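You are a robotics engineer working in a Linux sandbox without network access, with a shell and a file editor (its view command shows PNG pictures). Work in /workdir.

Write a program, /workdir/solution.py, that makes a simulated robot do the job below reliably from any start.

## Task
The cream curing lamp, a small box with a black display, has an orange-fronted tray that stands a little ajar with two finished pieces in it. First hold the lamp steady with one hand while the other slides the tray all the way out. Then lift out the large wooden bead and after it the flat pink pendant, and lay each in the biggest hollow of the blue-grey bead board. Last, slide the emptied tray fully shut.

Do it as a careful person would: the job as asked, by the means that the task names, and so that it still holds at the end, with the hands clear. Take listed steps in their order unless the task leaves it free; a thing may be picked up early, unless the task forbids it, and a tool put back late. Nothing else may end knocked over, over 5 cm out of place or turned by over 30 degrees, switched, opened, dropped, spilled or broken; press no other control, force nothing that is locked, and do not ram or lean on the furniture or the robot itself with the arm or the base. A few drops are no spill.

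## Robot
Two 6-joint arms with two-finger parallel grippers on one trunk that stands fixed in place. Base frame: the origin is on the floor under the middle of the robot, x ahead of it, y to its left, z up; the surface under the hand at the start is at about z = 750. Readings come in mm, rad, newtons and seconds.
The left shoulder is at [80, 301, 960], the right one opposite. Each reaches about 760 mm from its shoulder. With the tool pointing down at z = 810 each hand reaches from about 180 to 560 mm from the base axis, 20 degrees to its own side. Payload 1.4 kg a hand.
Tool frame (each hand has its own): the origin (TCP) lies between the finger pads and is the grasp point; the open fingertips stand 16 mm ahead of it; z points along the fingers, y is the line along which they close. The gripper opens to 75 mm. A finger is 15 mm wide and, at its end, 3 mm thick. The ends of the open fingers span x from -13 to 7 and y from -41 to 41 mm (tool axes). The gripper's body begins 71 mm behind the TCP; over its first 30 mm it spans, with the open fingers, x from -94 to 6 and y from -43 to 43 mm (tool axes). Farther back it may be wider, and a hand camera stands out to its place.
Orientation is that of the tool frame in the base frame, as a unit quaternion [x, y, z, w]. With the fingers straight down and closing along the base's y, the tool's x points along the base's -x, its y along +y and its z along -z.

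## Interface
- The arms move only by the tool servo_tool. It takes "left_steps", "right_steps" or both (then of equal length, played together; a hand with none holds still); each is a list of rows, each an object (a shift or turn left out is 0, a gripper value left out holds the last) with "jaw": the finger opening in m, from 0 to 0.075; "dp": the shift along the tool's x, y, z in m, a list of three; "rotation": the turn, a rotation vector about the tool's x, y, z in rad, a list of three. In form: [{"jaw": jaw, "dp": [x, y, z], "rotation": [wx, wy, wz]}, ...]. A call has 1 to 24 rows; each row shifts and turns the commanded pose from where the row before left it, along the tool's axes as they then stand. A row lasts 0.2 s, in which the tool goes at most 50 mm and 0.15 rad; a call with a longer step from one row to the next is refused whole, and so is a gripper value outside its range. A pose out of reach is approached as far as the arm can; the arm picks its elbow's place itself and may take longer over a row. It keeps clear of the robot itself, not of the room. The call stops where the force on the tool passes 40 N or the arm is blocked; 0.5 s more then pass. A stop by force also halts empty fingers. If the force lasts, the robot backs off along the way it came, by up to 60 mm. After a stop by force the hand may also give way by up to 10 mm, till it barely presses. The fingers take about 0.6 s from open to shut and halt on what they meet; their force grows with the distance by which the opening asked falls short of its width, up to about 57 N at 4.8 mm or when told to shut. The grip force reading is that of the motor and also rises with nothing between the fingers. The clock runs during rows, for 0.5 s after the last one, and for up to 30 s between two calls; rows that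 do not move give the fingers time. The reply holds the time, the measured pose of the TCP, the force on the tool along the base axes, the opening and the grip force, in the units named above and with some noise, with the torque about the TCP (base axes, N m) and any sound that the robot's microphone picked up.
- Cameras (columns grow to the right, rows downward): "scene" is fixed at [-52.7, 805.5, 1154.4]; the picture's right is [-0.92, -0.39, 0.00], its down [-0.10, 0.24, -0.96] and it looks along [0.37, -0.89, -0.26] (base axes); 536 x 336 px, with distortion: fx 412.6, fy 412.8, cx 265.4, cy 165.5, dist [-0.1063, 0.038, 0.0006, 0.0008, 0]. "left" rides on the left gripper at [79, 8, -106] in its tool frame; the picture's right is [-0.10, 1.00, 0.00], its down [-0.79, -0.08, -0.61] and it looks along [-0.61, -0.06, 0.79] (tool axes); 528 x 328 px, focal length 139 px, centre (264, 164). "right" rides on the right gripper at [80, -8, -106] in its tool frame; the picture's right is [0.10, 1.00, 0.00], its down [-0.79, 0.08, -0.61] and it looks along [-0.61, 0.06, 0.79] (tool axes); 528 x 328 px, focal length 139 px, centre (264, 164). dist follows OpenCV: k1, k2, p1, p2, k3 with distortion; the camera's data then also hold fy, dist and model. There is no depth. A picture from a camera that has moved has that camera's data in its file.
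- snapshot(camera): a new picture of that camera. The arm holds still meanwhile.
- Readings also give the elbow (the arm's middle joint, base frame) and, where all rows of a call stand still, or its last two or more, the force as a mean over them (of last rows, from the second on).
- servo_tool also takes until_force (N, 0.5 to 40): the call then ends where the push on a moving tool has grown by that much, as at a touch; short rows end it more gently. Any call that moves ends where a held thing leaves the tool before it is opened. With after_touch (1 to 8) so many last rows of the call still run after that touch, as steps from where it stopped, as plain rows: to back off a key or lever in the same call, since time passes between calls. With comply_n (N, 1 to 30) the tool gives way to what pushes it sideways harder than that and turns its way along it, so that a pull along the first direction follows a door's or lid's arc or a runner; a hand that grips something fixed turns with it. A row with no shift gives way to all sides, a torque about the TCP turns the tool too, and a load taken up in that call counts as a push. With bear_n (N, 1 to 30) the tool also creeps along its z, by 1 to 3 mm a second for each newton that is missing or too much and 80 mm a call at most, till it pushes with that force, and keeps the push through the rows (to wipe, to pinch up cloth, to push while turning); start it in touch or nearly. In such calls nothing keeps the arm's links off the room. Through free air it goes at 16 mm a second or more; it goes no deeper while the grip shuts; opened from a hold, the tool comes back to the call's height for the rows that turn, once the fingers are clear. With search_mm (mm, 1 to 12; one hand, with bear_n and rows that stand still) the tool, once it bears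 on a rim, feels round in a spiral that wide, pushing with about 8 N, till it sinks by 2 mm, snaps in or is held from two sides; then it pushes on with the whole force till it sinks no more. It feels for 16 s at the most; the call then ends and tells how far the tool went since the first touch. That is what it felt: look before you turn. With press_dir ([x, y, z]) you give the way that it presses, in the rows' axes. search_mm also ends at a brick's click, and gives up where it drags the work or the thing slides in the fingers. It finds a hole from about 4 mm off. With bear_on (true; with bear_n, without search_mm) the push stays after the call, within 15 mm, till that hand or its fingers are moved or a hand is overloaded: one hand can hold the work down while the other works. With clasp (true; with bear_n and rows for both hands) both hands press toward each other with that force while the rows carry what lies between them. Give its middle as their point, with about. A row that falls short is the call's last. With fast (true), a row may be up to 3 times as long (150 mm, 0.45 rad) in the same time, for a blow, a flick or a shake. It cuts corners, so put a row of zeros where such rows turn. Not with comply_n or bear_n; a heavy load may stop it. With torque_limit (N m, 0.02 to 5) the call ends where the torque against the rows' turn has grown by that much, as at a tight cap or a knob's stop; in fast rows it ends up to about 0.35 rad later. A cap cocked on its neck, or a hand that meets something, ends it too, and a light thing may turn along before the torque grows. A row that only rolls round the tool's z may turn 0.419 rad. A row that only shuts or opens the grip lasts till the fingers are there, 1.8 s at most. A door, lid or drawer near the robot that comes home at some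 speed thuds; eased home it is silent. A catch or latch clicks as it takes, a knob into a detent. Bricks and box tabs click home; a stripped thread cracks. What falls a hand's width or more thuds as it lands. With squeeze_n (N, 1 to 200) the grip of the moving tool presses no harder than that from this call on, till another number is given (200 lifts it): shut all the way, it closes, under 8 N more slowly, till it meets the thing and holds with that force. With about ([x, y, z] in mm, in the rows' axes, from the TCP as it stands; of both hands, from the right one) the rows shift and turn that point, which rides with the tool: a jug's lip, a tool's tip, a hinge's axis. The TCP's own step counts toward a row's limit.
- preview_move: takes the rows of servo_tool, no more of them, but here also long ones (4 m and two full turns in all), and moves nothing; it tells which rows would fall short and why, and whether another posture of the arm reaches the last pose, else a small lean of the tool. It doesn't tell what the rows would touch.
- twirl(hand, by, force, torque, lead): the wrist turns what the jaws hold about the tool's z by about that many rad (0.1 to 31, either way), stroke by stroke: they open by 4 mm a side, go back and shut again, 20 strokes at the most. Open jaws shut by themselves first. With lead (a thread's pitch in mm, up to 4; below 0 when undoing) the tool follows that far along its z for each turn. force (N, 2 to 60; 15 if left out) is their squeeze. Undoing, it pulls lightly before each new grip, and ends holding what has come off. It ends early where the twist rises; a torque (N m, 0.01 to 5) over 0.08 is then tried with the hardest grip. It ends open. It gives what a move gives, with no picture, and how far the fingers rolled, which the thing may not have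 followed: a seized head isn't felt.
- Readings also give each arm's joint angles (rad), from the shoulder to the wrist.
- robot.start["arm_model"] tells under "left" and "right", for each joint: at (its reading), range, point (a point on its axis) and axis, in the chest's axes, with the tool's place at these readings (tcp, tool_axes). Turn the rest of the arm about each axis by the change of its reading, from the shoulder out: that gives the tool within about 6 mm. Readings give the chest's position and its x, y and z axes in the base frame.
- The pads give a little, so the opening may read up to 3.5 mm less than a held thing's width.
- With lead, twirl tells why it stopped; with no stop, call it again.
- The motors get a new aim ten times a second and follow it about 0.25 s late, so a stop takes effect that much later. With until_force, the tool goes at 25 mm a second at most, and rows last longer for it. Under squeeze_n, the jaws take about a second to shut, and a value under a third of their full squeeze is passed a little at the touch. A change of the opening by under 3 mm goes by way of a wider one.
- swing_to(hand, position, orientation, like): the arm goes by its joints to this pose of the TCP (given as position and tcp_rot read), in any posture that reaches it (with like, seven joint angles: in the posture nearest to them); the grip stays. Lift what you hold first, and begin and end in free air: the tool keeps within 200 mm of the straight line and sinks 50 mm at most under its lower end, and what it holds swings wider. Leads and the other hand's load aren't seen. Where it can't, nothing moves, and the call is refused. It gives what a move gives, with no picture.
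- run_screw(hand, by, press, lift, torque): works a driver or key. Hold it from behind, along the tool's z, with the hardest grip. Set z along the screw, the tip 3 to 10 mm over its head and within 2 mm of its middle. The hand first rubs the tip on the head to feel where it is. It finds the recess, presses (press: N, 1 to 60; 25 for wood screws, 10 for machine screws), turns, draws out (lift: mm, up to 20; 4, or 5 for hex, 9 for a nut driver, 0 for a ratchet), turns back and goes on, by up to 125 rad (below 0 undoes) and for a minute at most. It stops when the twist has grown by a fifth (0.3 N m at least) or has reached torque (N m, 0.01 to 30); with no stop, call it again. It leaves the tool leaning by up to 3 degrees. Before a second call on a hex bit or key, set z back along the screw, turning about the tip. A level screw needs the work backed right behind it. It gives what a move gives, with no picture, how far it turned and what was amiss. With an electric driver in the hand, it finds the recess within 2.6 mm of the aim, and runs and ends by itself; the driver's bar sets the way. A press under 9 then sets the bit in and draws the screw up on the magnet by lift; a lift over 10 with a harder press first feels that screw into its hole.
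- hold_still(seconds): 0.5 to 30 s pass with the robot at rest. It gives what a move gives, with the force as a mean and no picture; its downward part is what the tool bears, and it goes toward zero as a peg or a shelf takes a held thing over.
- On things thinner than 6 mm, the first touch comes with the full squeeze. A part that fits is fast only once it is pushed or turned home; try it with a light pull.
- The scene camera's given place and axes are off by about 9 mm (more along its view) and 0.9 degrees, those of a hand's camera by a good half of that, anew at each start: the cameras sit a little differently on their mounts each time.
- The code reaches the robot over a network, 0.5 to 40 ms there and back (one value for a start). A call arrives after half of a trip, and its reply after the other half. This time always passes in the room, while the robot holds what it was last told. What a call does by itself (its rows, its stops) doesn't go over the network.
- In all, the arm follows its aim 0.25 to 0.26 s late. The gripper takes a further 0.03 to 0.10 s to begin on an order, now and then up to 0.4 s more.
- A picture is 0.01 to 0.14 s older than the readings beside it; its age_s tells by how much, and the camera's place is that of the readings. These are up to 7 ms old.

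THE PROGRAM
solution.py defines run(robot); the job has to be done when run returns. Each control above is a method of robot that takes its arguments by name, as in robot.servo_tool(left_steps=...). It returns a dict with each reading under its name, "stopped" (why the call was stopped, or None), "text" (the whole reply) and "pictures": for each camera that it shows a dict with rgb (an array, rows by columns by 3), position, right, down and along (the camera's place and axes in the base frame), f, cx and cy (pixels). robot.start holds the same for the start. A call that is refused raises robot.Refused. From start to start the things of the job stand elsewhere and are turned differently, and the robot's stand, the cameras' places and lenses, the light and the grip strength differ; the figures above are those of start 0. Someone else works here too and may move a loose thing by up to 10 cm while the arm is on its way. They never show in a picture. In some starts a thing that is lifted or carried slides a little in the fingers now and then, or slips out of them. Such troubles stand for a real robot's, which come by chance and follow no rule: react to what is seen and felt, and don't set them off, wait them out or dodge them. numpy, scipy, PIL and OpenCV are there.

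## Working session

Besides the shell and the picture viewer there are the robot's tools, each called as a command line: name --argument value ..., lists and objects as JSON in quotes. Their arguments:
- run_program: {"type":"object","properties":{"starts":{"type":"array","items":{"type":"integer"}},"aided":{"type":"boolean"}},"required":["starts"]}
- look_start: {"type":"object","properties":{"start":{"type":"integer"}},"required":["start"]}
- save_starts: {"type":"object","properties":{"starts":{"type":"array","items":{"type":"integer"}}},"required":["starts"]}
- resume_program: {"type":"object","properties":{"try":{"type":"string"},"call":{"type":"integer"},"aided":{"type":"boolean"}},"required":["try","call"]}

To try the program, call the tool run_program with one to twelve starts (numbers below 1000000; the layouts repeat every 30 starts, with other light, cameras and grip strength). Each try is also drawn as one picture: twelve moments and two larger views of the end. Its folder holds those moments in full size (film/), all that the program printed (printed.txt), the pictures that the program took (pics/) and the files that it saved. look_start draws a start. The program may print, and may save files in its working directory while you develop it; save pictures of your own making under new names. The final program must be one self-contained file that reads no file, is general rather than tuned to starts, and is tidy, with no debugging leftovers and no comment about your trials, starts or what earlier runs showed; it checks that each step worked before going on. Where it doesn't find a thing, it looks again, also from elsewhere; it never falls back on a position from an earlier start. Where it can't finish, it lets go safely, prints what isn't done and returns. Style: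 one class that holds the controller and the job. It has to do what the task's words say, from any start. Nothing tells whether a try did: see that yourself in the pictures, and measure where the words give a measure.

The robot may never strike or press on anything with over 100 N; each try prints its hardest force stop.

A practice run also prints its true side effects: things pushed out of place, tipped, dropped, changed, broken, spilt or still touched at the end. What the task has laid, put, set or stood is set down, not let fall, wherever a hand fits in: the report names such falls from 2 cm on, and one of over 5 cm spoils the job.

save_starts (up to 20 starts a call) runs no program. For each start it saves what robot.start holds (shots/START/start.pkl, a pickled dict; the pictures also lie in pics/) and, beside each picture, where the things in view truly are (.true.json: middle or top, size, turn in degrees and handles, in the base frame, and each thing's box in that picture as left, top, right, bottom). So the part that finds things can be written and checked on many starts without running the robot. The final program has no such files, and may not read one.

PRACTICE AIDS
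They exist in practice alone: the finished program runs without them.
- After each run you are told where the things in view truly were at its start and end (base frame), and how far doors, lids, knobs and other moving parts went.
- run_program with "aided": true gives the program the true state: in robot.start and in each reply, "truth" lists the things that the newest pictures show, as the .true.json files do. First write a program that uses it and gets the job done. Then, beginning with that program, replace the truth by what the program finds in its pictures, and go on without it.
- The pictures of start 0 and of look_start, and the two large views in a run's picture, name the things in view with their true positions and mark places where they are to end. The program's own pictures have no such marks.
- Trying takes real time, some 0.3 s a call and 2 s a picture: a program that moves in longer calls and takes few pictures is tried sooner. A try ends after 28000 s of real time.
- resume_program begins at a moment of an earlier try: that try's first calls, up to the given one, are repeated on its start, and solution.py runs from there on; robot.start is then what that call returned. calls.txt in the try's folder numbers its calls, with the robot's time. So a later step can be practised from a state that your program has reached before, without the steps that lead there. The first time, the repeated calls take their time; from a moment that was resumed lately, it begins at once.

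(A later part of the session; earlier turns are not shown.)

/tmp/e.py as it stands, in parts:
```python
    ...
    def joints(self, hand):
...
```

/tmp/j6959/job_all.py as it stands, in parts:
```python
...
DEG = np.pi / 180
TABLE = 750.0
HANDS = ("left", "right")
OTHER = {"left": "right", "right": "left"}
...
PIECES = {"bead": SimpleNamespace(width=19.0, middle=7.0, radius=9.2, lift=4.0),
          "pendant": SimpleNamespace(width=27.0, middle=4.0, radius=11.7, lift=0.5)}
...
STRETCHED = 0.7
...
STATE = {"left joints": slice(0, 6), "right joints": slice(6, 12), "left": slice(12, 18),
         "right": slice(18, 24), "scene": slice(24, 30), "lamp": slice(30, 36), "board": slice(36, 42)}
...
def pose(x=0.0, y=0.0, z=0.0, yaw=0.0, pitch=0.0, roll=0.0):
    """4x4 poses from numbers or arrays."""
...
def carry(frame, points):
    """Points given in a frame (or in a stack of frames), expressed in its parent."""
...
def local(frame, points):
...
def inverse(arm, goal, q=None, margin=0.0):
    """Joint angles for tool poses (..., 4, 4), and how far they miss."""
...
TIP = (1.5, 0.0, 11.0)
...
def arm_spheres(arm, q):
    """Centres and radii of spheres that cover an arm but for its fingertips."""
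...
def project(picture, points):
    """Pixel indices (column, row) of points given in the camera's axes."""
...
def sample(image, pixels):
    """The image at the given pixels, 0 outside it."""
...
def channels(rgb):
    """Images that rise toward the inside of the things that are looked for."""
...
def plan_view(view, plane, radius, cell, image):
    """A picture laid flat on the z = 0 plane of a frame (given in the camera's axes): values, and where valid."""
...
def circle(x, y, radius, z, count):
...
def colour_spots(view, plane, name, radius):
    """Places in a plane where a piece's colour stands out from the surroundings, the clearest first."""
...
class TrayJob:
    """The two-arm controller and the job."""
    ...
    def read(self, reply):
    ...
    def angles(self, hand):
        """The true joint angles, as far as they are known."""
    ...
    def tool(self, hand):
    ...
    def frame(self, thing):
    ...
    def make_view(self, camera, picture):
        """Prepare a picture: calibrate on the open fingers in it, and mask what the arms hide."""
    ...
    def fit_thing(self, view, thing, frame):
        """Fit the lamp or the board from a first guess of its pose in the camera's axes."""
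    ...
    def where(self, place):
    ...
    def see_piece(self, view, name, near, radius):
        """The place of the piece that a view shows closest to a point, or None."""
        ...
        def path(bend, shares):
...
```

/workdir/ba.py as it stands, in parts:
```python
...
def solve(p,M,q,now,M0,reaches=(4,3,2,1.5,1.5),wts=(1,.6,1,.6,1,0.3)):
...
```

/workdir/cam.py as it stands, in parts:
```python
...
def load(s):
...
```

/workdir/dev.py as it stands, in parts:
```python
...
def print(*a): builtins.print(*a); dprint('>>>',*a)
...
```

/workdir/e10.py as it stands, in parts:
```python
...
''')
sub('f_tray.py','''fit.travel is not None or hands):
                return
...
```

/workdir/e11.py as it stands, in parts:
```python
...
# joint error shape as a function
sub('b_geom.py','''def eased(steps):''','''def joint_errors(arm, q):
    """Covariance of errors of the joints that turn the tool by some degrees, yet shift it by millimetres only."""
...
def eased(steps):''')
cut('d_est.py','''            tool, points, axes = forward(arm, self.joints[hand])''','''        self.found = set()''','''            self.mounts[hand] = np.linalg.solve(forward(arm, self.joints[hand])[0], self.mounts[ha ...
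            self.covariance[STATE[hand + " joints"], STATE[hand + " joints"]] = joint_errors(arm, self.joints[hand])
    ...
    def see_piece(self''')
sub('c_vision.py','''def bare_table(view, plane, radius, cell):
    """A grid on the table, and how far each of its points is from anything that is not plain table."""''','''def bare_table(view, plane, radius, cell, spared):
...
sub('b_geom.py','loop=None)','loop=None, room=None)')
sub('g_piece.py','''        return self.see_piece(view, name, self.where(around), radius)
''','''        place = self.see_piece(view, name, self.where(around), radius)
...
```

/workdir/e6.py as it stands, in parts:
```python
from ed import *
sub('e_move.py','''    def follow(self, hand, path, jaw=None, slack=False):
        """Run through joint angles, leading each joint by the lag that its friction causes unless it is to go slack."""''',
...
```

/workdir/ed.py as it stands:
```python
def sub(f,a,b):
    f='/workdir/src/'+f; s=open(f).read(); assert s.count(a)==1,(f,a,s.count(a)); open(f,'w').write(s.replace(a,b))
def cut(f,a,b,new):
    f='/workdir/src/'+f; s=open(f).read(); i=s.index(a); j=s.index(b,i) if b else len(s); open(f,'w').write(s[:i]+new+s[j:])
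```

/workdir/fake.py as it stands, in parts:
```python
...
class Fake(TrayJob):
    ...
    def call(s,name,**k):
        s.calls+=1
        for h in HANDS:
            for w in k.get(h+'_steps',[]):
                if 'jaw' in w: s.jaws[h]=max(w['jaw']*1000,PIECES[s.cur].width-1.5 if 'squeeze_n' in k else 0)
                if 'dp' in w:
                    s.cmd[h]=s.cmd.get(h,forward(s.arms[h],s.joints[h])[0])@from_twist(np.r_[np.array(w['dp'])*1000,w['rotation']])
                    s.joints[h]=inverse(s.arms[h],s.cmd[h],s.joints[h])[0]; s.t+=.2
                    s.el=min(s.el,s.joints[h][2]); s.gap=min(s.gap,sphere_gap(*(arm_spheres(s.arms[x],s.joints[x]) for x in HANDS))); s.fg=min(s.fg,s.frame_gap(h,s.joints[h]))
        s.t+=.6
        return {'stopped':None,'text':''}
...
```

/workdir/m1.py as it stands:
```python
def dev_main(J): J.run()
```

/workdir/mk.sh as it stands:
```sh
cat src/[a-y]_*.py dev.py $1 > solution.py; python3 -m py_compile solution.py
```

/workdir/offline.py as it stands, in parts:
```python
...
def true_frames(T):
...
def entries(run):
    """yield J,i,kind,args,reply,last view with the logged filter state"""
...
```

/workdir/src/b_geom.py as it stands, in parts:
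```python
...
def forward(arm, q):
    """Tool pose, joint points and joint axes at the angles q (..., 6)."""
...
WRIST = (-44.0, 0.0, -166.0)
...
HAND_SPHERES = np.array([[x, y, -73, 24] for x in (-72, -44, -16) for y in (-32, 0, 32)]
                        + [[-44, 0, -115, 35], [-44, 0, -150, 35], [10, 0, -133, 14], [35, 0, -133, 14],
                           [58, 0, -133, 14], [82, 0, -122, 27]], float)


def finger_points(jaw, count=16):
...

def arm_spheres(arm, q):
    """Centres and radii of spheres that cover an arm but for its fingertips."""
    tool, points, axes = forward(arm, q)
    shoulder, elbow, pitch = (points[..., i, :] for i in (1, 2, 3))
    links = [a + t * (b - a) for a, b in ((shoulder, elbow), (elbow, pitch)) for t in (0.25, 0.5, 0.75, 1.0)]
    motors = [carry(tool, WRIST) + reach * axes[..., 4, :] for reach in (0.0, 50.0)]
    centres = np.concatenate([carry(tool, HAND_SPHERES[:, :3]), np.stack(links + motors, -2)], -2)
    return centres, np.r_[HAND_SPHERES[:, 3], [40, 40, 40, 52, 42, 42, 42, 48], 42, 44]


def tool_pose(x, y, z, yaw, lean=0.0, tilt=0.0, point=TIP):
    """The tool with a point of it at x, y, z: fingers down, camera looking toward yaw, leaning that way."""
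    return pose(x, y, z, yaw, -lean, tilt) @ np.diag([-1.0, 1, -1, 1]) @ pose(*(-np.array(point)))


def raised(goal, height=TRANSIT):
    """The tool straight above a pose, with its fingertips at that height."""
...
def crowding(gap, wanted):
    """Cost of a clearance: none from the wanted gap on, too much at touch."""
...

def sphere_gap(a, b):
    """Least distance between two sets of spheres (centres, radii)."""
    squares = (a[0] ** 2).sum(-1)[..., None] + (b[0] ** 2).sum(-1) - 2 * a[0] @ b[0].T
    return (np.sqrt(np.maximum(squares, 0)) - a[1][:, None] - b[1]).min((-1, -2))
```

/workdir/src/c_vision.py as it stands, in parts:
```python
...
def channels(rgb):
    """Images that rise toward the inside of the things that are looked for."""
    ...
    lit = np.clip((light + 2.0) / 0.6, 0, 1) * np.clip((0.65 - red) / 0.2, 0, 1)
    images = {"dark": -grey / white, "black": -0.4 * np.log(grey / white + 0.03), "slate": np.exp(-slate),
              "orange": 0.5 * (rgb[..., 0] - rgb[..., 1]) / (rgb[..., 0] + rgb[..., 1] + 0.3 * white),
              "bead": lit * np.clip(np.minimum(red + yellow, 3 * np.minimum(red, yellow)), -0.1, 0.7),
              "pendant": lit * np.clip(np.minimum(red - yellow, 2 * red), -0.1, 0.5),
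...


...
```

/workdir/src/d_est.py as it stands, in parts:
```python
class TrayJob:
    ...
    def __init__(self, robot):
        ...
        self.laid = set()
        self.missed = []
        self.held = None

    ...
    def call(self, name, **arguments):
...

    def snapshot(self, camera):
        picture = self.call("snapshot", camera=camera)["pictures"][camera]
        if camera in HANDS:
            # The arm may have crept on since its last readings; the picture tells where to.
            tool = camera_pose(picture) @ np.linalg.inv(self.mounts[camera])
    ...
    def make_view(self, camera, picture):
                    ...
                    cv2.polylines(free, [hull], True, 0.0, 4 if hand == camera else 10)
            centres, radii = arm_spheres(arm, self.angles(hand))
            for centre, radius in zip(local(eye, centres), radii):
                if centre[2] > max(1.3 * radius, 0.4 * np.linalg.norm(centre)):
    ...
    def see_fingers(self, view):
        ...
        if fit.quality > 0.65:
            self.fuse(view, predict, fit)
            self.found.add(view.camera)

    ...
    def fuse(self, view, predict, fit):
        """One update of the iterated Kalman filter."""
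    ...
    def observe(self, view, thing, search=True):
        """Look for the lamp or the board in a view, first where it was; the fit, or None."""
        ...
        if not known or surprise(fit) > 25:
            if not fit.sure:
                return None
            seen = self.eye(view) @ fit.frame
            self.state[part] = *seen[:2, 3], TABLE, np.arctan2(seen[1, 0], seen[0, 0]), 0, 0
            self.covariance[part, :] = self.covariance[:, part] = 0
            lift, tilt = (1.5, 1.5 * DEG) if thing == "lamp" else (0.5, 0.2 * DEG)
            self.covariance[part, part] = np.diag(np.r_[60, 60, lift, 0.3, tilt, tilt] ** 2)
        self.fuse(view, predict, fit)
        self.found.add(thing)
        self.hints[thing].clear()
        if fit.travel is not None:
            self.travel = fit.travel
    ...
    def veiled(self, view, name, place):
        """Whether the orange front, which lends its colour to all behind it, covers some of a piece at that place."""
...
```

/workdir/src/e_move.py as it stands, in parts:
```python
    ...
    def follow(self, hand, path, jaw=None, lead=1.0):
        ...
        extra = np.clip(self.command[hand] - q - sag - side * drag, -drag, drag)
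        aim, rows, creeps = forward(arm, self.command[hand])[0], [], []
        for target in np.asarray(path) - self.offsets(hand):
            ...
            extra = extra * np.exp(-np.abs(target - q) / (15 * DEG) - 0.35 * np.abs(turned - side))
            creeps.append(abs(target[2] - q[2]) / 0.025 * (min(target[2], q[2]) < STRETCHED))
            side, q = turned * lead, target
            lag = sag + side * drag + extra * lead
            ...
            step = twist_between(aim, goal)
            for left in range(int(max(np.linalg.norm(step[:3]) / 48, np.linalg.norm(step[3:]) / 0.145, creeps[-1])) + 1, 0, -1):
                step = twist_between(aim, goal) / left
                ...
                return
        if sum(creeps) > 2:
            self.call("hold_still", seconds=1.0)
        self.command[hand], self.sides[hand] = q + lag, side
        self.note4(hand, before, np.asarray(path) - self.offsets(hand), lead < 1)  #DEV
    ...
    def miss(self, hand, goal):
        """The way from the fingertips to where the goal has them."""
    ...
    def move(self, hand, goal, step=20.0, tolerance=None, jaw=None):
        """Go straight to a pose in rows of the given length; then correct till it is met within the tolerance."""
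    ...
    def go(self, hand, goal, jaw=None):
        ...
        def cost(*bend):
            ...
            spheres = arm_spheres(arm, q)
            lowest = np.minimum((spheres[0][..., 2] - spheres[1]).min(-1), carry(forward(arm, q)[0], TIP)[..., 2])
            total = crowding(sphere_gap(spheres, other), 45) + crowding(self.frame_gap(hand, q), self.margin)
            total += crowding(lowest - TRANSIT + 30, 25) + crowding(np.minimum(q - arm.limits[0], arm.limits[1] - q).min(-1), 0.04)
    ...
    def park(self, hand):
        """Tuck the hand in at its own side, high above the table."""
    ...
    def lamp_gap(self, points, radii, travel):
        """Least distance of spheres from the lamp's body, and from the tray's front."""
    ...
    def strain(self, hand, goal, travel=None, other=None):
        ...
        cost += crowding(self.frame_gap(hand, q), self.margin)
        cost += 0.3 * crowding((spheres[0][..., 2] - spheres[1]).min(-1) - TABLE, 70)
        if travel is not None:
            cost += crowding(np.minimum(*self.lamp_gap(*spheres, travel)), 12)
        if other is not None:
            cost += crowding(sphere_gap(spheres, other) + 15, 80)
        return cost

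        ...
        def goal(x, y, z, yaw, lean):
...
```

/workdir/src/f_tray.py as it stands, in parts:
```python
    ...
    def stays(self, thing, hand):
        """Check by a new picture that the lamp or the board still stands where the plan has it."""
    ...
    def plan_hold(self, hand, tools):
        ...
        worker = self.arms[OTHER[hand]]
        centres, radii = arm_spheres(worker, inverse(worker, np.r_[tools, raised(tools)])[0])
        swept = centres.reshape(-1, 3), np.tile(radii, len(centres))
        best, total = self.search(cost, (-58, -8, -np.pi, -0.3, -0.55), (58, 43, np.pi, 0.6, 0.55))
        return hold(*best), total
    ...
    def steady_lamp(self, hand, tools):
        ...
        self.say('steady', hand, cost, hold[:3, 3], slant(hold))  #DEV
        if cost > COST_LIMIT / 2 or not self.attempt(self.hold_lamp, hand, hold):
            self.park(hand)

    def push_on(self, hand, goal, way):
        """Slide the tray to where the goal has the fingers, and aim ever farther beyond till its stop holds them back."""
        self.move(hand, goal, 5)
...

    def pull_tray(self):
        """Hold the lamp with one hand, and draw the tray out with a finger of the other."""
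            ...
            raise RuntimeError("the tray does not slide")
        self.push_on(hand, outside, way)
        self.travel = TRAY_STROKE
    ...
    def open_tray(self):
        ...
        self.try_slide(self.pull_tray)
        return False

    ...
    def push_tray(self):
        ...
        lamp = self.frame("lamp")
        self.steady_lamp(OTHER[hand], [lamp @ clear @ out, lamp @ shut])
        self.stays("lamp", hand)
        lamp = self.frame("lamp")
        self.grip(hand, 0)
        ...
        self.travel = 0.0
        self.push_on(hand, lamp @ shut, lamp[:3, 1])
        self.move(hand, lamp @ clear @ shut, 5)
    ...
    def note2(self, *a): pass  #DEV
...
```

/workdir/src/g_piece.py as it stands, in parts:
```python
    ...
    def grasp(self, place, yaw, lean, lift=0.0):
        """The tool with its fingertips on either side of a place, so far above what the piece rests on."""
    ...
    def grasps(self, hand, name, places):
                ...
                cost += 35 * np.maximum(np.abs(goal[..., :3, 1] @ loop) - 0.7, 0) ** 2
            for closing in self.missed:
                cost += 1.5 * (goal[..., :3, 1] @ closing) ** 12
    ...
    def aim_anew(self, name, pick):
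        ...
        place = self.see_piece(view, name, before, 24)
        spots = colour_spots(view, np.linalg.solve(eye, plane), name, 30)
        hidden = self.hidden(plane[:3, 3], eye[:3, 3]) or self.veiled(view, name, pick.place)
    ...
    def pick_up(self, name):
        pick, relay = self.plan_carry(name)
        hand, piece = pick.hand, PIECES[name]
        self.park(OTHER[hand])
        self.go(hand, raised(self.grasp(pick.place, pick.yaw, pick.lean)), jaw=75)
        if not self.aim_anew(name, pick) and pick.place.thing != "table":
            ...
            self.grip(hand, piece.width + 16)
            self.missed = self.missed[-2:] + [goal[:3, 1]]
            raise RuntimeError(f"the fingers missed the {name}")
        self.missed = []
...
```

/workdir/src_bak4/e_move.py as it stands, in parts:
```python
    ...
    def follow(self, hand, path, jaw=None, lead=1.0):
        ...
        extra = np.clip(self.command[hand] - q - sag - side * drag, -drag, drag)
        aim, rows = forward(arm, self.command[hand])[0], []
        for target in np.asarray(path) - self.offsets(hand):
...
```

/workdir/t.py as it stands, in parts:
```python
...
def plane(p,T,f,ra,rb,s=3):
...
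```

View /tmp/a.png

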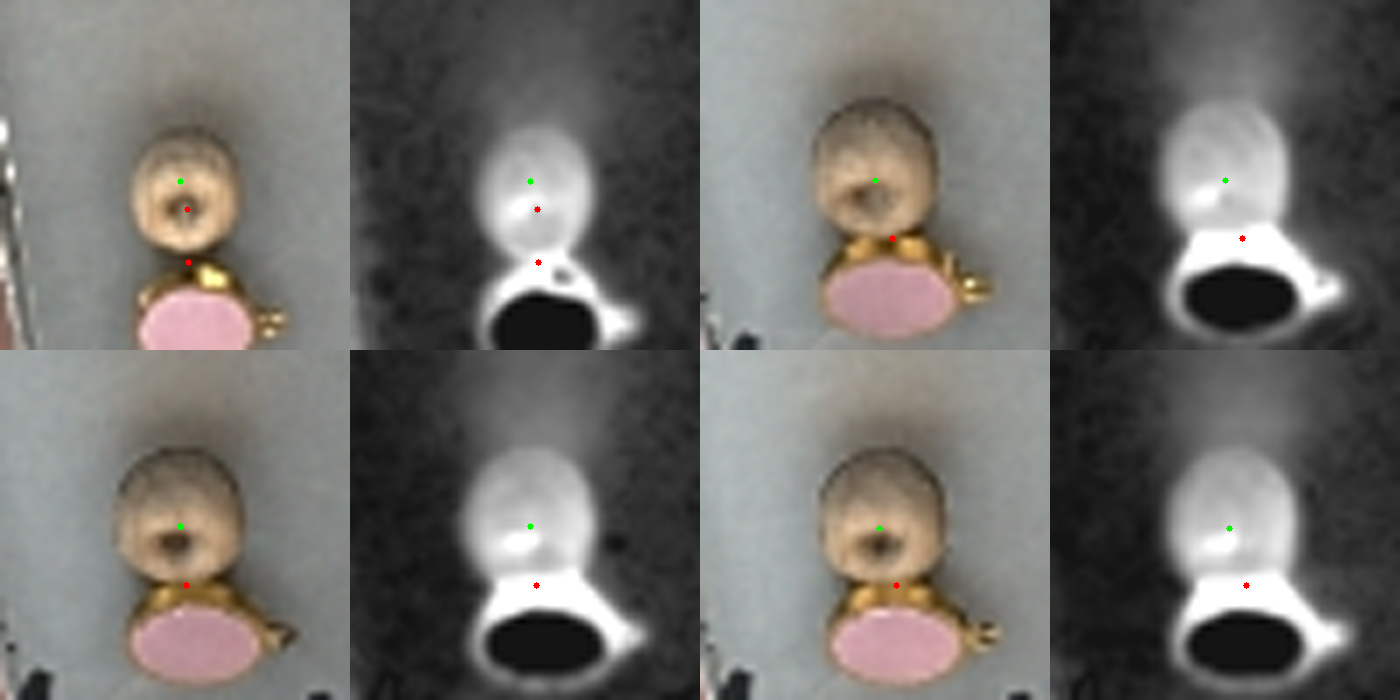

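```bash
cd /workdir && cat > t46.py <<'EOF'
"""all surprising lamp/board fits in logs: residual in world axes"""
from offline import *
import re
for run in sys.argv[1:]:
    txt={int(m.group(1))+1:(m.group(2),int(m.group(3))) for m in re.finditer(r'\[(\d+) t\d+\] see (\w+ \w+) OK .*?/d(\d+)g? *(?:trav.*)?\n',open(f'runs/{run}/dev.txt').read())}
    want={i for i,(a,d) in txt.items() if d>25}
    if not want: continue
    log=pickle.load(open(f'runs/{run}/log.pkl','rb')); J=TrayJob(SimpleNamespace(start=log[0][2])); pic=None
    for i,(n,k,r) in enumerate(log):
        if n in('state','note','piece'):
            if i in want:
                J.state=r['state'].copy(); J.covariance=r['cov'].copy(); J.found=set(r['found']); J.travel=r['travel']
                cam,thing=txt[i][0].split()
                if cam!='scene' and pic:
                    v=J.make_view(cam,pic[cam]); J.state=r['state'].copy()
                    pred=np.linalg.solve(J.eye(v),J.frame(thing))
                    fits=[J.fit_thing(v,thing,t@pred) for t in [pose(),*pose(pitch=[0.07,-0.07,0,0],roll=[0,0,0.07,-0.07])]]
                    f=max(fits,key=lambda f:f.support)
                    eye=J.frame(thing)@np.linalg.inv(f.frame); tool=eye@np.linalg.inv(J.mounts[cam]@pose(*J.state[STATE[cam]]))
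                    q=inverse(J.arms[cam],tool,J.angles(cam))[0]
                    print(run,i,cam,thing,'d',txt[i][1],'tip shift',carry(tool,TIP)-carry(J.tool(cam),TIP),'dq',(q-J.angles(cam))/DEG,'q',(J.joints[cam]/DEG).round())
        else:
            J.read(r)
            if r.get('pictures'): pic=r['pictures']
EOF
python3 t46.py $(cd runs; ls -d 018_* 019_* 020_* 029_*) 2>&1 | cut -c1-200
```

```text
018_start8 19 right lamp d 48 tip shift [-1. -5. -5.] dq [ 2.5 -4.5 10.  -7.1  8.7  2.7] q [57. 49. 45. 58. 92.  5.]
018_start8 174 left lamp d 27 tip shift [-4.   3.1 -2.1] dq [-0.1 -2.   3.7 -2.5 -0.4 -0.3] q [ 48.  45.  68.  69. 110.  42.]
020_start21 112 right lamp d 98 tip shift [-0.1  1.4  7.4] dq [ 2.9  1.7 -4.6  5.5  5.5  1.7] q [ 26.  11. 118.  26.  79. -29.]
020_start21 135 right lamp d 49 tip shift [ 1.3 -1.3 -6.1] dq [-1.8 -3.1  6.2 -6.  -3.8 -1.5] q [30. 47. 64. 68. 90. -5.]
020_start22 174 left lamp d 287 tip shift [9.7 2.3 3.9] dq [-0.6  2.3 -4.8  3.4  0.6 -4.3] q [ 56.  44.  55.  76.  87. -28.]
020_start22 193 left lamp d 128 tip shift [ 8.3 10.5 -0.4] dq [-2.5 -1.7  2.6 -1.2 -2.1 -0.9] q [ 65.  44.  58.  78.  90. -47.]
020_start22 212 left lamp d 117 tip shift [6.6 6.1 1.8] dq [-0.6  1.5 -2.6  2.5  1.7  0.9] q [ 61.  40.  61.  74.  86. -39.]
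020_start22 231 left lamp d 46 tip shift [ 3.5  5.  -0.7] dq [-1.5 -0.6  1.  -0.4 -1.8  0.1] q [ 61.  45.  56.  77.  87. -29.]
020_start22 250 left lamp d 57 tip shift [1.6 4.7 0.6] dq [-0.8 -0.2  0.2  0.4 -0.3  1.2] q [ 62.  44.  53.  79.  86. -32.]
020_start25 29 left lamp d 36 tip shift [ 2.2 -4.1 -0.9] dq [  1.    6.6 -11.8   7.3   1.6   0.9] q [14. 47. 49. 82. 94. 49.]
029_start14 19 left lamp d 28 tip shift [ 5.7 13.  -5.5] dq [-0.6  1.2 -1.5  0.7  3.1 -0.6] q [ 10.  35.  71.  74.  84. 102.]
029_start14 156 right board d 79 tip shift [-10.3  -1.9  -3.1] dq [ 0.1 -6.8 14.1 -7.5 -0.1 -0.3] q [15. 69. 28. 53. 92. -5.]
029_start14 186 right board d 40 tip shift [ 7.1 -0.8  1.2] dq [-0.2  1.8 -3.4  1.1  0.2 -0.3] q [ 16.  59.  47.  44.  87. -11.]
029_start25 140 left lamp d 57 tip shift [ 1.3  1.  -7. ] dq [  0.2   7.1 -12.4   9.8   1.    0.5] q [ 9. 60. 38. 73. 85. 75.]
029_start25 185 left lamp d 33 tip shift [-2.2 -2.  -4.8] dq [ 0.5 -1.7  3.9 -4.4  0.4  0.3] q [ 20.  22. 104.  40.  84. -10.]
029_start29 93 right board d 141 tip shift [-5.  13.2  1.5] dq [ 1.5  0.2 -0.6  0.4  0.1  2.6] q [25. 50. 57. 68. 90.  1.]
```

```bash
cd /workdir && cat t42.py; python3 - <<'EOF'
import pickle,numpy as np
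np.set_printoptions(suppress=True,precision=1,linewidth=200)
log=pickle.load(open('/workdir/runs/029_start25/log.pkl','rb'))
for i in range(136,147):
    n,k,r=log[i]
    if 'time_s' in r: print(i,n,[(a,len(b)) if isinstance(b,list) else b for a,b in k.items()],r['time_s'],np.degrees(r.get('left_joint angles',[0])),r.get('left_position'),r.get('left_contact_force'),[ (p['age_s'],p['position']) for p in r.get('pictures',{}).values()])
EOF
```

```text
from offline import *
run=sys.argv[1]; idx=[int(a) for a in sys.argv[3:]]; thing=sys.argv[2]; ims=[]
for J,i,n,k,r,v in entries(run):
    if i in idx:
        pred=np.linalg.solve(J.eye(v),J.frame(thing))
        best=None
        for p in np.arange(-.15,.16,.05):
          for ro in np.arange(-.15,.16,.05):
            f=J.fit_thing(v,thing,pose(pitch=p,roll=ro)@pred)
            if best is None or f.support>best.support: best,bp=f,(p,ro)
        d=twist_between(np.linalg.inv(pred),np.linalg.inv(best.frame))
        print(i,'q',J.joints[v.camera]/DEG,'off',J.offsets(v.camera)/DEG,'best %.2f %d %.2f'%(best.quality,best.support,best.likeness),np.round(bp,2),'cam shift',d[:3],'turn',d[3:]/DEG)
        ims+=[draw(v,[(thing,SimpleNamespace(frame=pred,travel=None))],1.5),draw(v,[(thing,best)],1.5)]
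    if i>max(idx): break
mont(ims,'/tmp/a.png',2,1)
137 servo_tool [('left_steps', 24)] 192.5 [ 8.8 58.9  0.  39.8 72.2 85.5 74.5] [568.4, 165.6, 883.0] [-7.1, 1.8, -0.6] []
138 servo_tool [('left_steps', 1)] 193.3 [ 8.9 60.3  0.  38.  73.3 85.4 75.1] [568.9, 164.0, 879.4] [-5.9, 1.2, -0.9] []
141 servo_tool [('left_steps', 1)] 194.7 [ 9.  60.3  0.  38.2 73.2 85.5 75.1] [568.2, 163.8, 878.6] [-3.9, 0.8, -0.1] []
142 servo_tool [('left_steps', 9)] 197.0 [ 8.4 53.2  0.  55.4 58.7 84.8 74.3] [568.7, 166.8, 863.9] [9.2, -1.7, -0.3] []
143 hold_still [1.0] 198.5 [ 8.4 53.3  0.  55.4 58.7 84.8 74.3] [568.6, 166.9, 863.8] [7.3, -1.1, 0.4] []
144 servo_tool [('left_steps', 9)] 200.8 [ 8.7 53.7  0.  59.8 53.6 84.5 74.3] [567.7, 163.9, 841.7] [-1.0, 0.9, 2.7] []
146 servo_tool [('left_steps', 8)] 203.0 [ 8.7 52.9  0.  54.6 59.6 84.5 74.4] [568.4, 163.1, 870.9] [-3.7, 1.2, -2.5] []
```

```bash
cd /workdir && for r in runs/019_* runs/020_* runs/029_* runs/018_*; do echo -n "$(basename $r) "; awk '/under way|leaned|front/{ if($3=="under")printf " PULL"; else if($3=="front")printf " SHUT"; else {gsub(/[][]/," "); printf " %s/%s", $8,$12} ; w=1} /see .* lamp OK.*trav/{ if(w==1){printf " ->%s",$NF; w=0}} END{print ""}' $r/dev.txt; done | cut -c1-150; sed -e "s/ \['.*//" runs/029_start29/dev.txt | awk -F'[][ ]' '($2>=50 && $2<=100)' | cut -c1-130; python3 - <<'EOF'
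import pickle
log=pickle.load(open('/workdir/runs/029_start29/log.pkl','rb')); last=None
for i,(n,k,r) in enumerate(log):
    if r.get('pictures'):
        T={t['name']:t for t in r.get('truth',[]) or []}
        if 'near bead board' in T:
            o=T['near bead board']['centre'],T['near bead board']['yaw']
            if o!=last: print(i,o)
            last=o; print(i,end=' ')
EOF
```

```text
019_start13  PULL 2./3.9 ->95.0 SHUT 0.3/-3.1 ->4.2 SHUT 0.5/-5.9 ->3.8 SHUT 0.1/-3.7 ->4.0 SHUT 1.6/-4.9 ->4.1 SHUT 0.8/-5.7 ->4.0 SHUT 1.1/-3.6
019_start14  PULL 2.6/5.8 ->95.0 SHUT -1.8/-9.3 ->-0.0
019_start15  PULL 2.1/2.5 ->95.0 SHUT -3.1/-3.8 ->-0.0
019_start16  PULL 2.5/5. ->95.0 SHUT -3.7/-5.5 -3.4/-7. ->-0.0
019_start17  PULL 2.4/2.3 ->95.0 SHUT -0.7/-2.8 ->-0.0
019_start18  PULL -0.5/7. ->95.0 SHUT -0.7/-6.1 ->0.0
019_start19  PULL -0.1/2.3 ->95.0 SHUT -2.1/-5.2 ->-0.0
019_start6  PULL 1.3/4.5 ->95.0 SHUT -2.7/-10.3 ->-0.0
020_start13  PULL 2./3.9 ->95.0 SHUT 0.8/-4.2 ->4.7 SHUT 2.1/-4.5 ->4.8 SHUT 0.9/-4.7 ->4.8 SHUT 2.5/-6.4 ->4.5 SHUT 0.8/-4.4 ->4.7 SHUT 0.9/-4.
020_start14  PULL 2.6/4.6 ->94.5 SHUT -3.9/-1.8 -3.7/-5.4 ->-0.0
020_start21  PULL 3.5/3.1 ->95.0
020_start22  PULL 2.4/4.6 ->95.0 SHUT 7.4/-4.3 4.1/-4.1 0.2/-3.7 ->17.6 SHUT 7.8/-3.4 5.5/-4.4 3./-4.1 ->18.1 SHUT 8.7/-4.2 6.8/-3.5 3.6/-3.8 ->19.0 S
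020_start23  PULL 2.7/5.3 ->95.0 SHUT -0.5/-2.3 ->-0.0
020_start24  PULL 2.2/3.5 ->95.0 SHUT -2.9/-3.2 ->-0.0
020_start25  PULL -0.8/4.1 ->95.0 SHUT -2.9/-5.1 ->-0.0
020_start26  PULL 1.7/4.9 ->94.8 SHUT -0.3/-6.3 ->-0.0
029_start12  PULL 1.8/2.7 ->95.0 SHUT -3.3/2. ->0.0
029_start14  PULL 2.4/4.5 ->93.0 SHUT -1.3/-3.7 ->0.0
029_start2  PULL 0.8/3.7 ->95.0 SHUT -2.9/-3. ->0.0
029_start21  PULL 4.5/-0.5 4.3/3.1 ->95.0
029_start25  PULL -0.1/1.1 ->95.0 SHUT -3./-5.1 ->0.6
029_start28  PULL 1.4/4.3 ->95.0 SHUT 1.1/-5.6 ->0.0
029_start29  PULL 2.8/3.8 ->95.0 SHUT -2.9/-2. ->0.0
018_start10  PULL -0.8/3.9 -1./5.2 ->95.0 SHUT -3.1/-6. ->1.1
018_start11  PULL 1.6/4.1 ->94.9 SHUT -0.6/-5.6 ->-0.0
018_start3  PULL 3./3.7 ->95.0 SHUT -2.6/-2.5 ->-0.0
018_start4  PULL 0.7/3.1 ->95.0 SHUT -1.9/-8.6 ->-0.0
018_start6  PULL 0.8/4.2 ->95.0
018_start7  PULL 1.4/2.3 ->95.0 SHUT -1.3/-4.7 ->-0.0
018_start8  PULL 1.7/5.1 ->95.0 SHUT -0.1/-4.2 ->0.0
018_start9  PULL 1.7/2.4 ->95.0 SHUT -2.4/-4.3 ->-0.0
[54 t74] see right lamp OK 0.98/86/0.89/d2 trav 95.2 95.0
[57 t80] see right lamp OK 0.96/74/0.63/d3 trav 95.0 95.0
[58 t80] see right board -- 0.68/6/0.00/d38
[59 t80] piece right pendant tray [  13.8 -114.4   14. ] loop 90.0 err [11.7 -7.6 -0.7] 1
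[60 t80] piece right bead tray [ -23.4 -116.4   14. ] loop None err [10.3 -3.8 -5.6] 1
[61 t80] carry right 0.1 0.1 0.1 []
[63 t86] see right lamp OK 0.95/53/0.00/d8 trav 95.5 95.0
[64 t86] piece right bead tray [ -20.6 -117.9   14. ] loop None err [14.1 -5.2 -5.7] 1
[65 t86] steady left 0.3 [-5.1 36.  94.7] 0.2
[67 t90] see left lamp OK 0.93/82/0.92/d2 trav None 95.0
[71 t95] hold left miss(lamp axes) [0.1 0.2 0.6] F [-0.   1.9 10.3] slant 10.0 w 0.0
[74 t97] see right lamp OK 0.93/63/0.00/d1 trav 94.2 95.0
[75 t97] piece right bead tray [ -21.3 -116.8   14. ] loop None err [13.3 -5.  -5.8] 1
[81 t103] lower right miss(lamp axes) [-1.2  0.4 -4.2] F [-0.7  0.1  1.8] slant 5.7 w 35.1
[83 t103] pick right miss(lamp axes) [-0.9  0.5 -2.7] F [2.5 1.4 0.6] slant 5.7 w 35.1
[85 t105] gripped right miss(lamp axes) [ 0.5  1.6 -2.9] F [-3.6 -2.   1.1] slant 5.7 w 17.7
[92 t117] see right board OK 0.30/25/0.11/d101 0.77/67/0.52/d141
[95 t120] see right board -- 0.67/49/0.57/d1
[97 t120] see right board -- 0.66/49/0.57/d1
[99 t120] see scene board OK 0.85/58/0.70/d1
[100 t120] piece right pendant --
0 ([485.0, -60.0, 757.0], -164.0)
0 12 15 20 23 26 33 36 54 ([489.0, -72.0, 757.0], -163.0)
54 57 63 67 74 92 95 97 99 114 120 126 130 138 158 161 163 165 179 185 188 191 197 213 217 224 
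```

```bash
cd /workdir && cat > t47.py <<'EOF'
"""sphere gap between the arms (by readings) at all calls; min per run and at 'other arm' refusals"""
from offline import *
for run in sys.argv[1:]:
    log=pickle.load(open(f'runs/{run}/log.pkl','rb')); J=TrayJob(SimpleNamespace(start=log[0][2])); G=[]
    for i,(n,k,r) in enumerate(log):
        if n=='servo_tool':
            J.read(r); a,b=(arm_spheres(J.arms[h],J.joints[h]) for h in HANDS)
            D=np.linalg.norm(a[0][:,None]-b[0],axis=-1)-a[1][:,None]-b[1]; p=np.unravel_index(D.argmin(),D.shape)
            G.append((round(D.min()),i,int(p[0]),int(p[1])))
            if 'other arm' in r['text']: print('  refusal',run,G[-1],G[-3:-1])
    print(run,sorted(G)[:3])
EOF
python3 t47.py $(cd runs; ls -d 029_*); for r in $(grep -l "other arm" runs/0[12]*/dev.txt | grep -v 029); do python3 t47.py $(basename $(dirname $r)) 2>/dev/null | grep refusal; done
cat > t48.py <<'EOF'
"""tints of the bead's inside and of the pendant's rim"""
from offline import *
B=[];G=[]
for run in sys.argv[1:]:
    for J,i,n,k,r,v in entries(run):
        if n=='piece' and k['place']:
            P=SimpleNamespace(**k['place']); c=J.where(P)+[0,0,PIECES[k['name']].middle]; eye=J.eye(v)
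            if k['name']=='bead': pts=c+np.vstack([circle(0,0,r_,0,12)[:,:3] for r_ in(2,4,6)]); L=B
            else: pts=c+circle(0,0,13.3,-1,36)[:,:3]; L=G
            t=sample(v.channels['tint'],project(v.picture,local(eye,pts))[None])[0]; L.append(t)
np.set_printoptions(precision=2)
for n,L in(('bead',B),('rim',G)):
    a=np.vstack(L); a=a[a[:,1]>0.15] if n=='rim' else a
    print(n,len(L),'red',np.percentile(a[:,0],[1,10,50,90,99]),'yellow',np.percentile(a[:,1],[1,10,25,50,75,90,99]),'y-r',np.percentile(a[:,1]-a[:,0],[1,10,25,50,75,90,99]))
print('per view p90 yellow',np.percentile([np.percentile(t[:,1],90) for t in B],[50,90,99,100]))
EOF
python3 t48.py $(cd runs; ls -d 029_* 020_* 019_start1[5-9])
```

```text
029_start12 [(49, 186, 0, 14), (51, 183, 0, 14), (51, 207, 0, 14)]
029_start14 [(46, 74, 8, 1), (47, 78, 8, 1), (47, 127, 6, 1)]
029_start2 [(49, 32, 14, 14), (50, 35, 14, 14), (52, 38, 14, 14)]
029_start21 [(46, 175, 14, 8), (47, 73, 14, 8), (47, 99, 14, 8)]
029_start25 [(32, 144, 14, 3), (37, 142, 14, 3), (40, 146, 14, 3)]
  refusal 029_start28 (42, 138, 20, 23) [(45, 136, 20, 23), (43, 137, 20, 23)]
  refusal 029_start28 (42, 157, 20, 23) [(46, 154, 8, 2), (48, 156, 8, 2)]
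  refusal 029_start28 (43, 160, 14, 2) [(42, 157, 20, 23), (46, 159, 20, 23)]
029_start28 [(29, 72, 20, 2), (31, 88, 20, 2), (34, 163, 14, 2)]
029_start29 [(58, 66, 6, 2), (58, 69, 6, 2), (58, 71, 14, 8)]
  refusal 017_start0 (46, 49, 18, 22) [(65, 46, 17, 22), (65, 48, 17, 22)]
bead 201 red [0.06 0.13 0.18 0.23 0.31] yellow [0.11 0.16 0.18 0.21 0.25 0.3  0.41] y-r [-0.01  0.01  0.02  0.04  0.06  0.08  0.16]
rim 189 red [0.03 0.09 0.19 0.26 0.94] yellow [0.15 0.16 0.18 0.24 0.36 0.5  0.74] y-r [-0.46 -0.05  0.01  0.07  0.17  0.27  0.45]
per view p90 yellow [0.29 0.35 0.4  0.41]
```

```bash
cd /workdir && cat > t49.py <<'EOF'
"""re-run see_piece on all logged piece entries; store results"""
from offline import *
out={}
for run in sys.argv[2:]:
    for J,i,n,k,r,v in entries(run):
        if n=='piece':
            name=k['name']; T=[t for t in J.truth if t['name']==('large wooden bead' if name=='bead' else 'resin pendant')]
            p=J.see_piece(v,name,k['near'],k['radius'])
            e=None
            if p:
                e=99
                F=true_frames(J.truth)
                if T and p.thing in F: e=min(np.linalg.norm((local(F[p.thing],t['centre'])-p.at)[:2]) for t in T)
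                elif T: e=-min(np.linalg.norm((J.where(p)-t['centre'])[:2]) for t in T)
            out[run,i,name,k['radius']]=e
pickle.dump(out,open(sys.argv[1],'wb'))
EOF
cat > t50.py <<'EOF'
import pickle,sys,numpy as np
A,B=({**pickle.load(open(f+'1','rb')),**pickle.load(open(f+'2','rb'))} for f in sys.argv[1:3])
for name in('bead','pendant'):
  for close in (0,1):
    for D in(A,B):
        e=[v for k,v in D.items() if k[2]==name and (k[3]==24)==close]; f=np.array([x for x in e if x is not None and 0<=x<20])
        print(name,'aim' if close else 'far',len(e),'seen',sum(x is not None for x in e),'err med %.2f p90 %.2f max %.1f'%(np.median(f),np.percentile(f,90),f.max()),'wrong',sum(x is not None and (x>=20 or x<-40) for x in e))
print('lost',[k[:3] for k in A if A[k] is not None and B[k] is None]); print('worse',[(k[:3],round(A[k] or 0,1),round(B[k],1)) for k in A if B[k] is not None and B[k]>max(abs(A[k] or 0)+1.5,3.5)])
EOF
cat > pc.sh <<'EOF'
export OMP_NUM_THREADS=1
python3 t49.py /tmp/$1"1" $(cd runs; ls -d 029_* 020_start2[1-6]) & python3 t49.py /tmp/$1"2" $(cd runs; ls -d 018_* 019_*); wait
EOF
time sh pc.sh A
cat > /tmp/e3.py <<'EOF'
import sys; sys.path.insert(0,'/workdir')
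from ed import *
sub('c_vision.py','''    images = {''','''    not_gold = np.clip((0.27 + red - yellow) / 0.14, 0, 1)
    images = {''')
sub('c_vision.py','"bead": lit * np.clip','"bead": lit * not_gold * np.clip')
EOF
python3 /tmp/e3.py; sh pc.sh B; python3 t50.py /tmp/A /tmp/B
```

```text
bead far 309 seen 195 err med 1.68 p90 2.99 max 17.2 wrong 0
bead far 309 seen 199 err med 1.70 p90 2.98 max 17.2 wrong 0
bead aim 92 seen 72 err med 1.69 p90 3.08 max 3.9 wrong 0
bead aim 92 seen 84 err med 1.54 p90 2.91 max 4.2 wrong 0
pendant far 305 seen 186 err med 3.42 p90 6.03 max 11.3 wrong 0
pendant far 305 seen 186 err med 3.42 p90 6.03 max 11.3 wrong 0
pendant aim 96 seen 82 err med 3.59 p90 5.81 max 13.4 wrong 0
pendant aim 96 seen 82 err med 3.59 p90 5.81 max 13.4 wrong 0
lost []
worse []
real	0m33.239s
user	0m59.216s
sys	0m1.335s
```

```bash
cd /workdir && cat > /tmp/e4.py <<'EOF'
import sys; sys.path.insert(0,'/workdir')
from ed import *
# arm spheres
cut('b_geom.py','def arm_spheres(arm, q):','def tool_pose','''def arm_spheres(arm, q):
    """Centres of the spheres, of ARM_RADII, that cover an arm but for its fingertips."""
    tool, points, axes = forward(arm, q)
    shoulder, elbow, pitch = (points[..., i, :] for i in (1, 2, 3))
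    links = [a + t * (b - a) for a, b in ((shoulder, elbow), (elbow, pitch)) for t in (0.25, 0.5, 0.75, 1.0)]
    motors = [carry(tool, WRIST) + reach * axes[..., 4, :] for reach in (0.0, 50.0)]
    return np.concatenate([carry(tool, HAND_SPHERES[:, :3]), np.stack(links + motors, -2)], -2)


''')
sub('b_geom.py','''[82, 0, -122, 27]], float)
''','''[82, 0, -122, 27]], float)
ARM_RADII = np.r_[HAND_SPHERES[:, 3], 40, 40, 40, 52, 42, 42, 42, 48, 42, 44]
''')
cut('b_geom.py','def sphere_gap(a, b):',None,'''def arm_gap(spheres, others):
    """Least distance of an arm from the other in one or more postures; the robot keeps more room round the wrists."""
    radii, others = ARM_RADII + np.r_[np.zeros(len(ARM_RADII) - 3), 18, 18, 18], others.reshape(-1, 3)
    squares = (spheres ** 2).sum(-1)[..., None] + (others ** 2).sum(-1) - 2 * spheres @ others.T
    return (np.sqrt(np.maximum(squares, 0)) - radii[:, None] - np.resize(radii, len(others))).min((-1, -2))
''')
sub('d_est.py','''            centres, radii = arm_spheres(arm, self.angles(hand))
            for centre, radius in zip(local(eye, centres), radii):''','''            for centre, radius in zip(local(eye, arm_spheres(arm, self.angles(hand))), ARM_RADII):''')
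sub('e_move.py','np.minimum((spheres[0][..., 2] - spheres[1]).min(-1), carry','np.minimum((spheres[..., 2] - ARM_RADII).min(-1), carry')
sub('e_move.py','crowding(sphere_gap(spheres, other), 45)','crowding(arm_gap(spheres, other) - 10, 40)')
sub('e_move.py','crowding((spheres[0][..., 2] - spheres[1]).min(-1) - TABLE, 70)','crowding((spheres[..., 2] - ARM_RADII).min(-1) - TABLE, 70)')
sub('e_move.py','self.lamp_gap(*spheres, travel)','self.lamp_gap(spheres, ARM_RADII, travel)')
sub('e_move.py','''            cost += crowding(sphere_gap(spheres, other) + 15, 80)
''','''            gap = arm_gap(spheres, other)
            cost += crowding(gap + 15, 80) + 0.5 * crowding(gap - 20, 20)
''')
sub('f_tray.py','''        centres, radii = arm_spheres(worker, inverse(worker, np.r_[tools, raised(tools)])[0])
        swept = centres.reshape(-1, 3), np.tile(radii, len(centres))
''','''        swept = arm_spheres(worker, inverse(worker, np.r_[tools, raised(tools)])[0])
''')
# settling
sub('e_move.py','''        if sum(creeps) > 2:
            self.call("hold_still", seconds=1.0)
''','')
sub('e_move.py','''            creeps.append(abs(target[2] - q[2]) / 0.025 * (min(target[2], q[2]) < STRETCHED))
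''','''            creep = abs(target[2] - q[2]) / 0.025 * (min(target[2], q[2]) < STRETCHED)
''')
sub('e_move.py','aim, rows, creeps = forward(arm, self.command[hand])[0], [], []','aim, rows = forward(arm, self.command[hand])[0], []')
sub('e_move.py','creeps[-1])) + 1','creep)) + 1')
sub('d_est.py','''    def snapshot(self, camera):
''','''    def snapshot(self, camera):
        if camera in HANDS and self.joints[camera][2] < 1.5 * STRETCHED:
            self.call("hold_still", seconds=1.5)
''')
# a thing that has been moved
cut('d_est.py','            if not fit.sure:\n                return None','        self.fuse(view, predict, fit)\n        self.found.add(thing)','''            if not fit.sure:
                return None
            if not known:
                lift, tilt = (1.5, 1.5 * DEG) if thing == "lamp" else (0.5, 0.2 * DEG)
                self.state[part] = 0, 0, TABLE, 0, 0, 0
                self.covariance[part, :] = self.covariance[:, part] = 0
                self.covariance[part, part] = np.diag(np.r_[0, 0, lift, 0, tilt, tilt] ** 2)
            seen = self.eye(view) @ fit.frame
            self.state[part][[0, 1, 3]] = *seen[:2, 3], np.arctan2(seen[1, 0], seen[0, 0])
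            self.covariance[part, part] += np.diag(np.r_[60, 60, 0, 0.3, 0, 0] ** 2)
''')
# pushing
cut('f_tray.py','    def push_on(self','    def pull_tray','''    def push_on(self, hand, goal, way, lag):
        """Slide the tray to the goal, and aim ever farther beyond till its stop holds the fingers back by that lag."""
        self.move(hand, goal, 5)
        for beyond in lag + np.array([3.5, 6.5, 9.5]):
            aim = pose(*(way * beyond)) @ goal
            self.move(hand, aim, 2.5)
            self.note2('leaned', hand, goal)  #DEV
            if lag < self.miss(hand, aim) @ way < beyond + 4:
                break

''')
sub('f_tray.py','self.push_on(hand, outside, way)','self.push_on(hand, outside, way, 5.0)')
sub('f_tray.py','self.push_on(hand, lamp @ shut, lamp[:3, 1])','self.push_on(hand, lamp @ shut, lamp[:3, 1], 2.5)')
sub('f_tray.py','''            self.park(hand)

''','''            self.park(hand)
        self.observe(self.snapshot(OTHER[hand]), "lamp", search=False)

''')
sub('f_tray.py','''lamp @ shut])
        self.stays("lamp", hand)
''','''lamp @ shut])
''')
# aiming
cut('g_piece.py','        spots = colour_spots(view, np.linalg.solve(eye, plane), name, 30)','            return False','''        colour, valid, _ = plan_view(view, np.linalg.solve(eye, plane), PIECES[name].radius, 1.5, view.channels[name])
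        hidden = self.hidden(plane[:3, 3], eye[:3, 3]) or self.veiled(view, name, pick.place)
        if place is None and (hidden or np.mean((colour > 0.15) | ~valid) > 0.3):
''')
sub('g_piece.py','            self.missed = self.missed[-2:] + [goal[:3, 1]]\n','')
sub('g_piece.py','''        hand, piece = pick.hand, PIECES[name]
''','''        hand, piece = pick.hand, PIECES[name]
        self.failed_grasps = self.failed_grasps[-3:] + [self.grasp(pick.place, pick.yaw, pick.lean)[:3, 1]]
''')
sub('g_piece.py','        self.missed = []\n','        self.failed_grasps = []\n')
sub('g_piece.py','in self.missed:','in self.failed_grasps:')
sub('d_est.py','self.missed = []','self.failed_grasps = []')
EOF
python3 /tmp/e4.py && sed -i 's/sphere_gap(/arm_gap(/' fake.py && grep -n "sphere_gap" src/*.py; cat > fk.sh <<'EOF'
(OMP_NUM_THREADS=1 python3 fake.py $(seq 0 14) > /tmp/f1.txt 2>&1 &  OMP_NUM_THREADS=1 python3 fake.py $(seq 15 29) > /tmp/f2.txt 2>&1; wait); cat /tmp/f1.txt /tmp/f2.txt | sed -e 's/The job is done.//' -e 's/relay[^;]*; //g' -e 's/calls.*cpu[0-9]*//' -e 's/\(stead [a-z]* [0-9.]*\) [0-9.]*/\1/g' -e 's/\(carry [a-z]* [0-9.]*\) [0-9. -]*/\1/g' -e 's/left/L/g' -e 's/right/R/g' -e 's/shut  [0-9.]* [LR]; //g' | tr -d '\n' | sed -e 's/blind \([0-9]\)0\?/\n/g' | cut -c1-230
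EOF
sh fk.sh
```

```text
0     gap 45 frame 10 elbow 43 | plan 3.0 R 0.3; carry R 3.9; stead L 1.4; carry R 5.7; stead L 0.9; stead R 2.0; 
1     gap 45 frame 79 elbow 33 | plan 1.3 L 0.3; carry L 1.1; stead R 1.6; carry L 3.6; stead R 1.7; stead R 0.9; 
2     gap 57 frame 24 elbow 37 | plan 0.9 L 0.3; carry R 0.7; stead L 82.5; carry R 1.1; stead L 36.8; stead R 0.5; 
3     gap 62 frame 56 elbow 30 | plan 0.6 L 0.3; carry L 0.8; stead R 0.5; carry L 3.8; stead R 0.4; stead R 0.5; 
4     gap 58 frame 19 elbow 54 | plan 1.3 L 0.4; carry R 0.1; stead L 202.9; carry R 1.4; stead L 25.3; stead R 0.6; 
5     gap 51 frame 18 elbow 38 | plan 1.7 L 0.3; carry R 1.1; stead L 3.4; carry R 3.6; stead L 19.6; stead R 0.4; 
6     gap 58 frame 79 elbow 50 | plan 0.5 R 0.2; carry R 0.2; stead L 0.3; carry R 1.1; stead L 0.5; stead L 0.4; 
7     gap 54 frame 73 elbow 42 | plan 3.3 L 0.7; carry L 0.8; stead R 2.8; carry R 0.5; carry L 2.8; stead R 4.1; carry R 1.9; stead R 2.8; 
18     gap 57 frame 66 elbow 49 | plan 0.6 R 0.2; carry R 0.3; stead L 0.2; carry R 1.1; stead L 0.5; stead L 0.3; 
9     gap 58 frame 23 elbow 48 | plan 0.6 R 0.2; carry R 0.5; stead L 0.3; carry R 1.0; stead L 0.5; stead L 0.4; 
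10     gap 47 frame 21 elbow 50 | plan 1.8 L 0.4; carry R 0.0; stead L 48.9; carry R 1.3; stead L 4.4; stead L 98.7; 
11     gap 61 frame 21 elbow 45 | plan 0.5 R 0.2; carry R 1.0; stead L 0.3; carry R 1.0; stead L 0.6; stead L 0.4; 
12     gap 54 frame 81 elbow 37 | plan 2.8 L 0.6; carry L 0.6; stead R 2.3; carry R 0.3; carry L 1.5; stead R 2.4; carry R 0.5; stead R 2.5; 
113     gap 54 frame 80 elbow 41 | plan 0.6 L 0.2; carry L 0.2; stead R 0.4; carry R 0.1; carry L 1.6; stead R 2.0; carry R 0.5; stead R 0.4; 
114     gap 46 frame 85 elbow 35 | plan 1.5 R 0.4; carry R 2.9; stead L 1.5; carry R 2.6; stead L 1.1; stead L 3.0; 
15     gap 58 frame 18 elbow 47 | plan 0.5 L 0.2; carry R 1.5; stead L 136.3; carry R 1.0; stead L 147.0; stead R 0.5; 
16     gap 42 frame 85 elbow 37 | plan 2.8 R 0.3; carry R 5.1; stead L 2.3; carry R 2.4; stead L 1.4; stead R 46.2; 
17     gap 41 frame 6 elbow 47 | plan 0.5 L 0.2; carry R 0.9; stead L 4.9; carry R 1.3; stead L 21.7; stead R 0.4; 
18     gap 38 frame 85 elbow 39 | plan 1.5 R 0.3; carry L 1.2; stead R 17.2; carry R 1.2; stead L 2.4; stead L 3.0; 
19     gap 45 frame 85 elbow 41 | plan 2.5 R 0.3; carry R 1.5; stead L 1.8; carry R 1.3; stead L 1.1; stead R 117.0; 
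20     gap 54 frame 26 elbow 49 | plan 0.5 L 0.2; carry R 0.3; stead L 48.3; carry R 1.0; stead L 84.3; stead R 0.5; 
21     gap 62 frame 41 elbow 36 | plan 0.4 R 0.2; carry R 1.4; stead L 0.2; carry R 2.7; stead L 0.3; stead L 0.5; 
22     gap 50 frame 6 elbow 42 | plan 0.9 L 0.3; carry R 0.4; stead L 7.1; carry R 1.0; stead L 15.1; stead R 0.8; 
23     gap 49 frame 5 elbow 51 | plan 1.0 L 0.4; carry R 0.8; stead L 11.4; carry R 7.6; stead L 17.7; stead R 0.8; 
24     gap 58 frame 33 elbow 43 | plan 0.4 L 0.2; carry L 0.3; stead R 0.4; carry L 1.6; stead R 0.3; stead R 0.4; 
25     gap 34 frame 67 elbow 27 | plan 3.0 L 0.6; carry R 4.8; stead L 4.3; carry R 5.6; stead L 2.5; stead R 8.5; 
26     gap 58 frame 29 elbow 46 | plan 0.5 R 0.1; carry R 0.3; stead L 0.3; carry R 1.0; stead L 0.5; stead L 0.4; 
27     gap 60 frame 20 elbow 44 | plan 0.6 L 0.2; carry R 0.8; stead L 29.7; carry R 1.3; stead L 81.3; stead R 0.4; 
28     gap 33 frame 85 elbow 29 | plan 3.8 L 0.7; carry R 1.8; stead L 5.7; carry R 3.4; stead L 3.1; stead R 3.0; 
29     gap 58 frame 67 elbow 49 | plan 0.5 R 0.2; carry R 0.1; stead L 0.3; carry R 1.0; stead L 0.5; stead L 0.4; 
```

```bash
cd /workdir && sed -i 's|cost > COST_LIMIT / 2 or not self.attempt|cost > COST_LIMIT / 3 or not self.attempt|' src/f_tray.py && sh mk.sh m1.py && rm -rf src_bak5 && cp -r src src_bak5
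```

```text
(no output)
```

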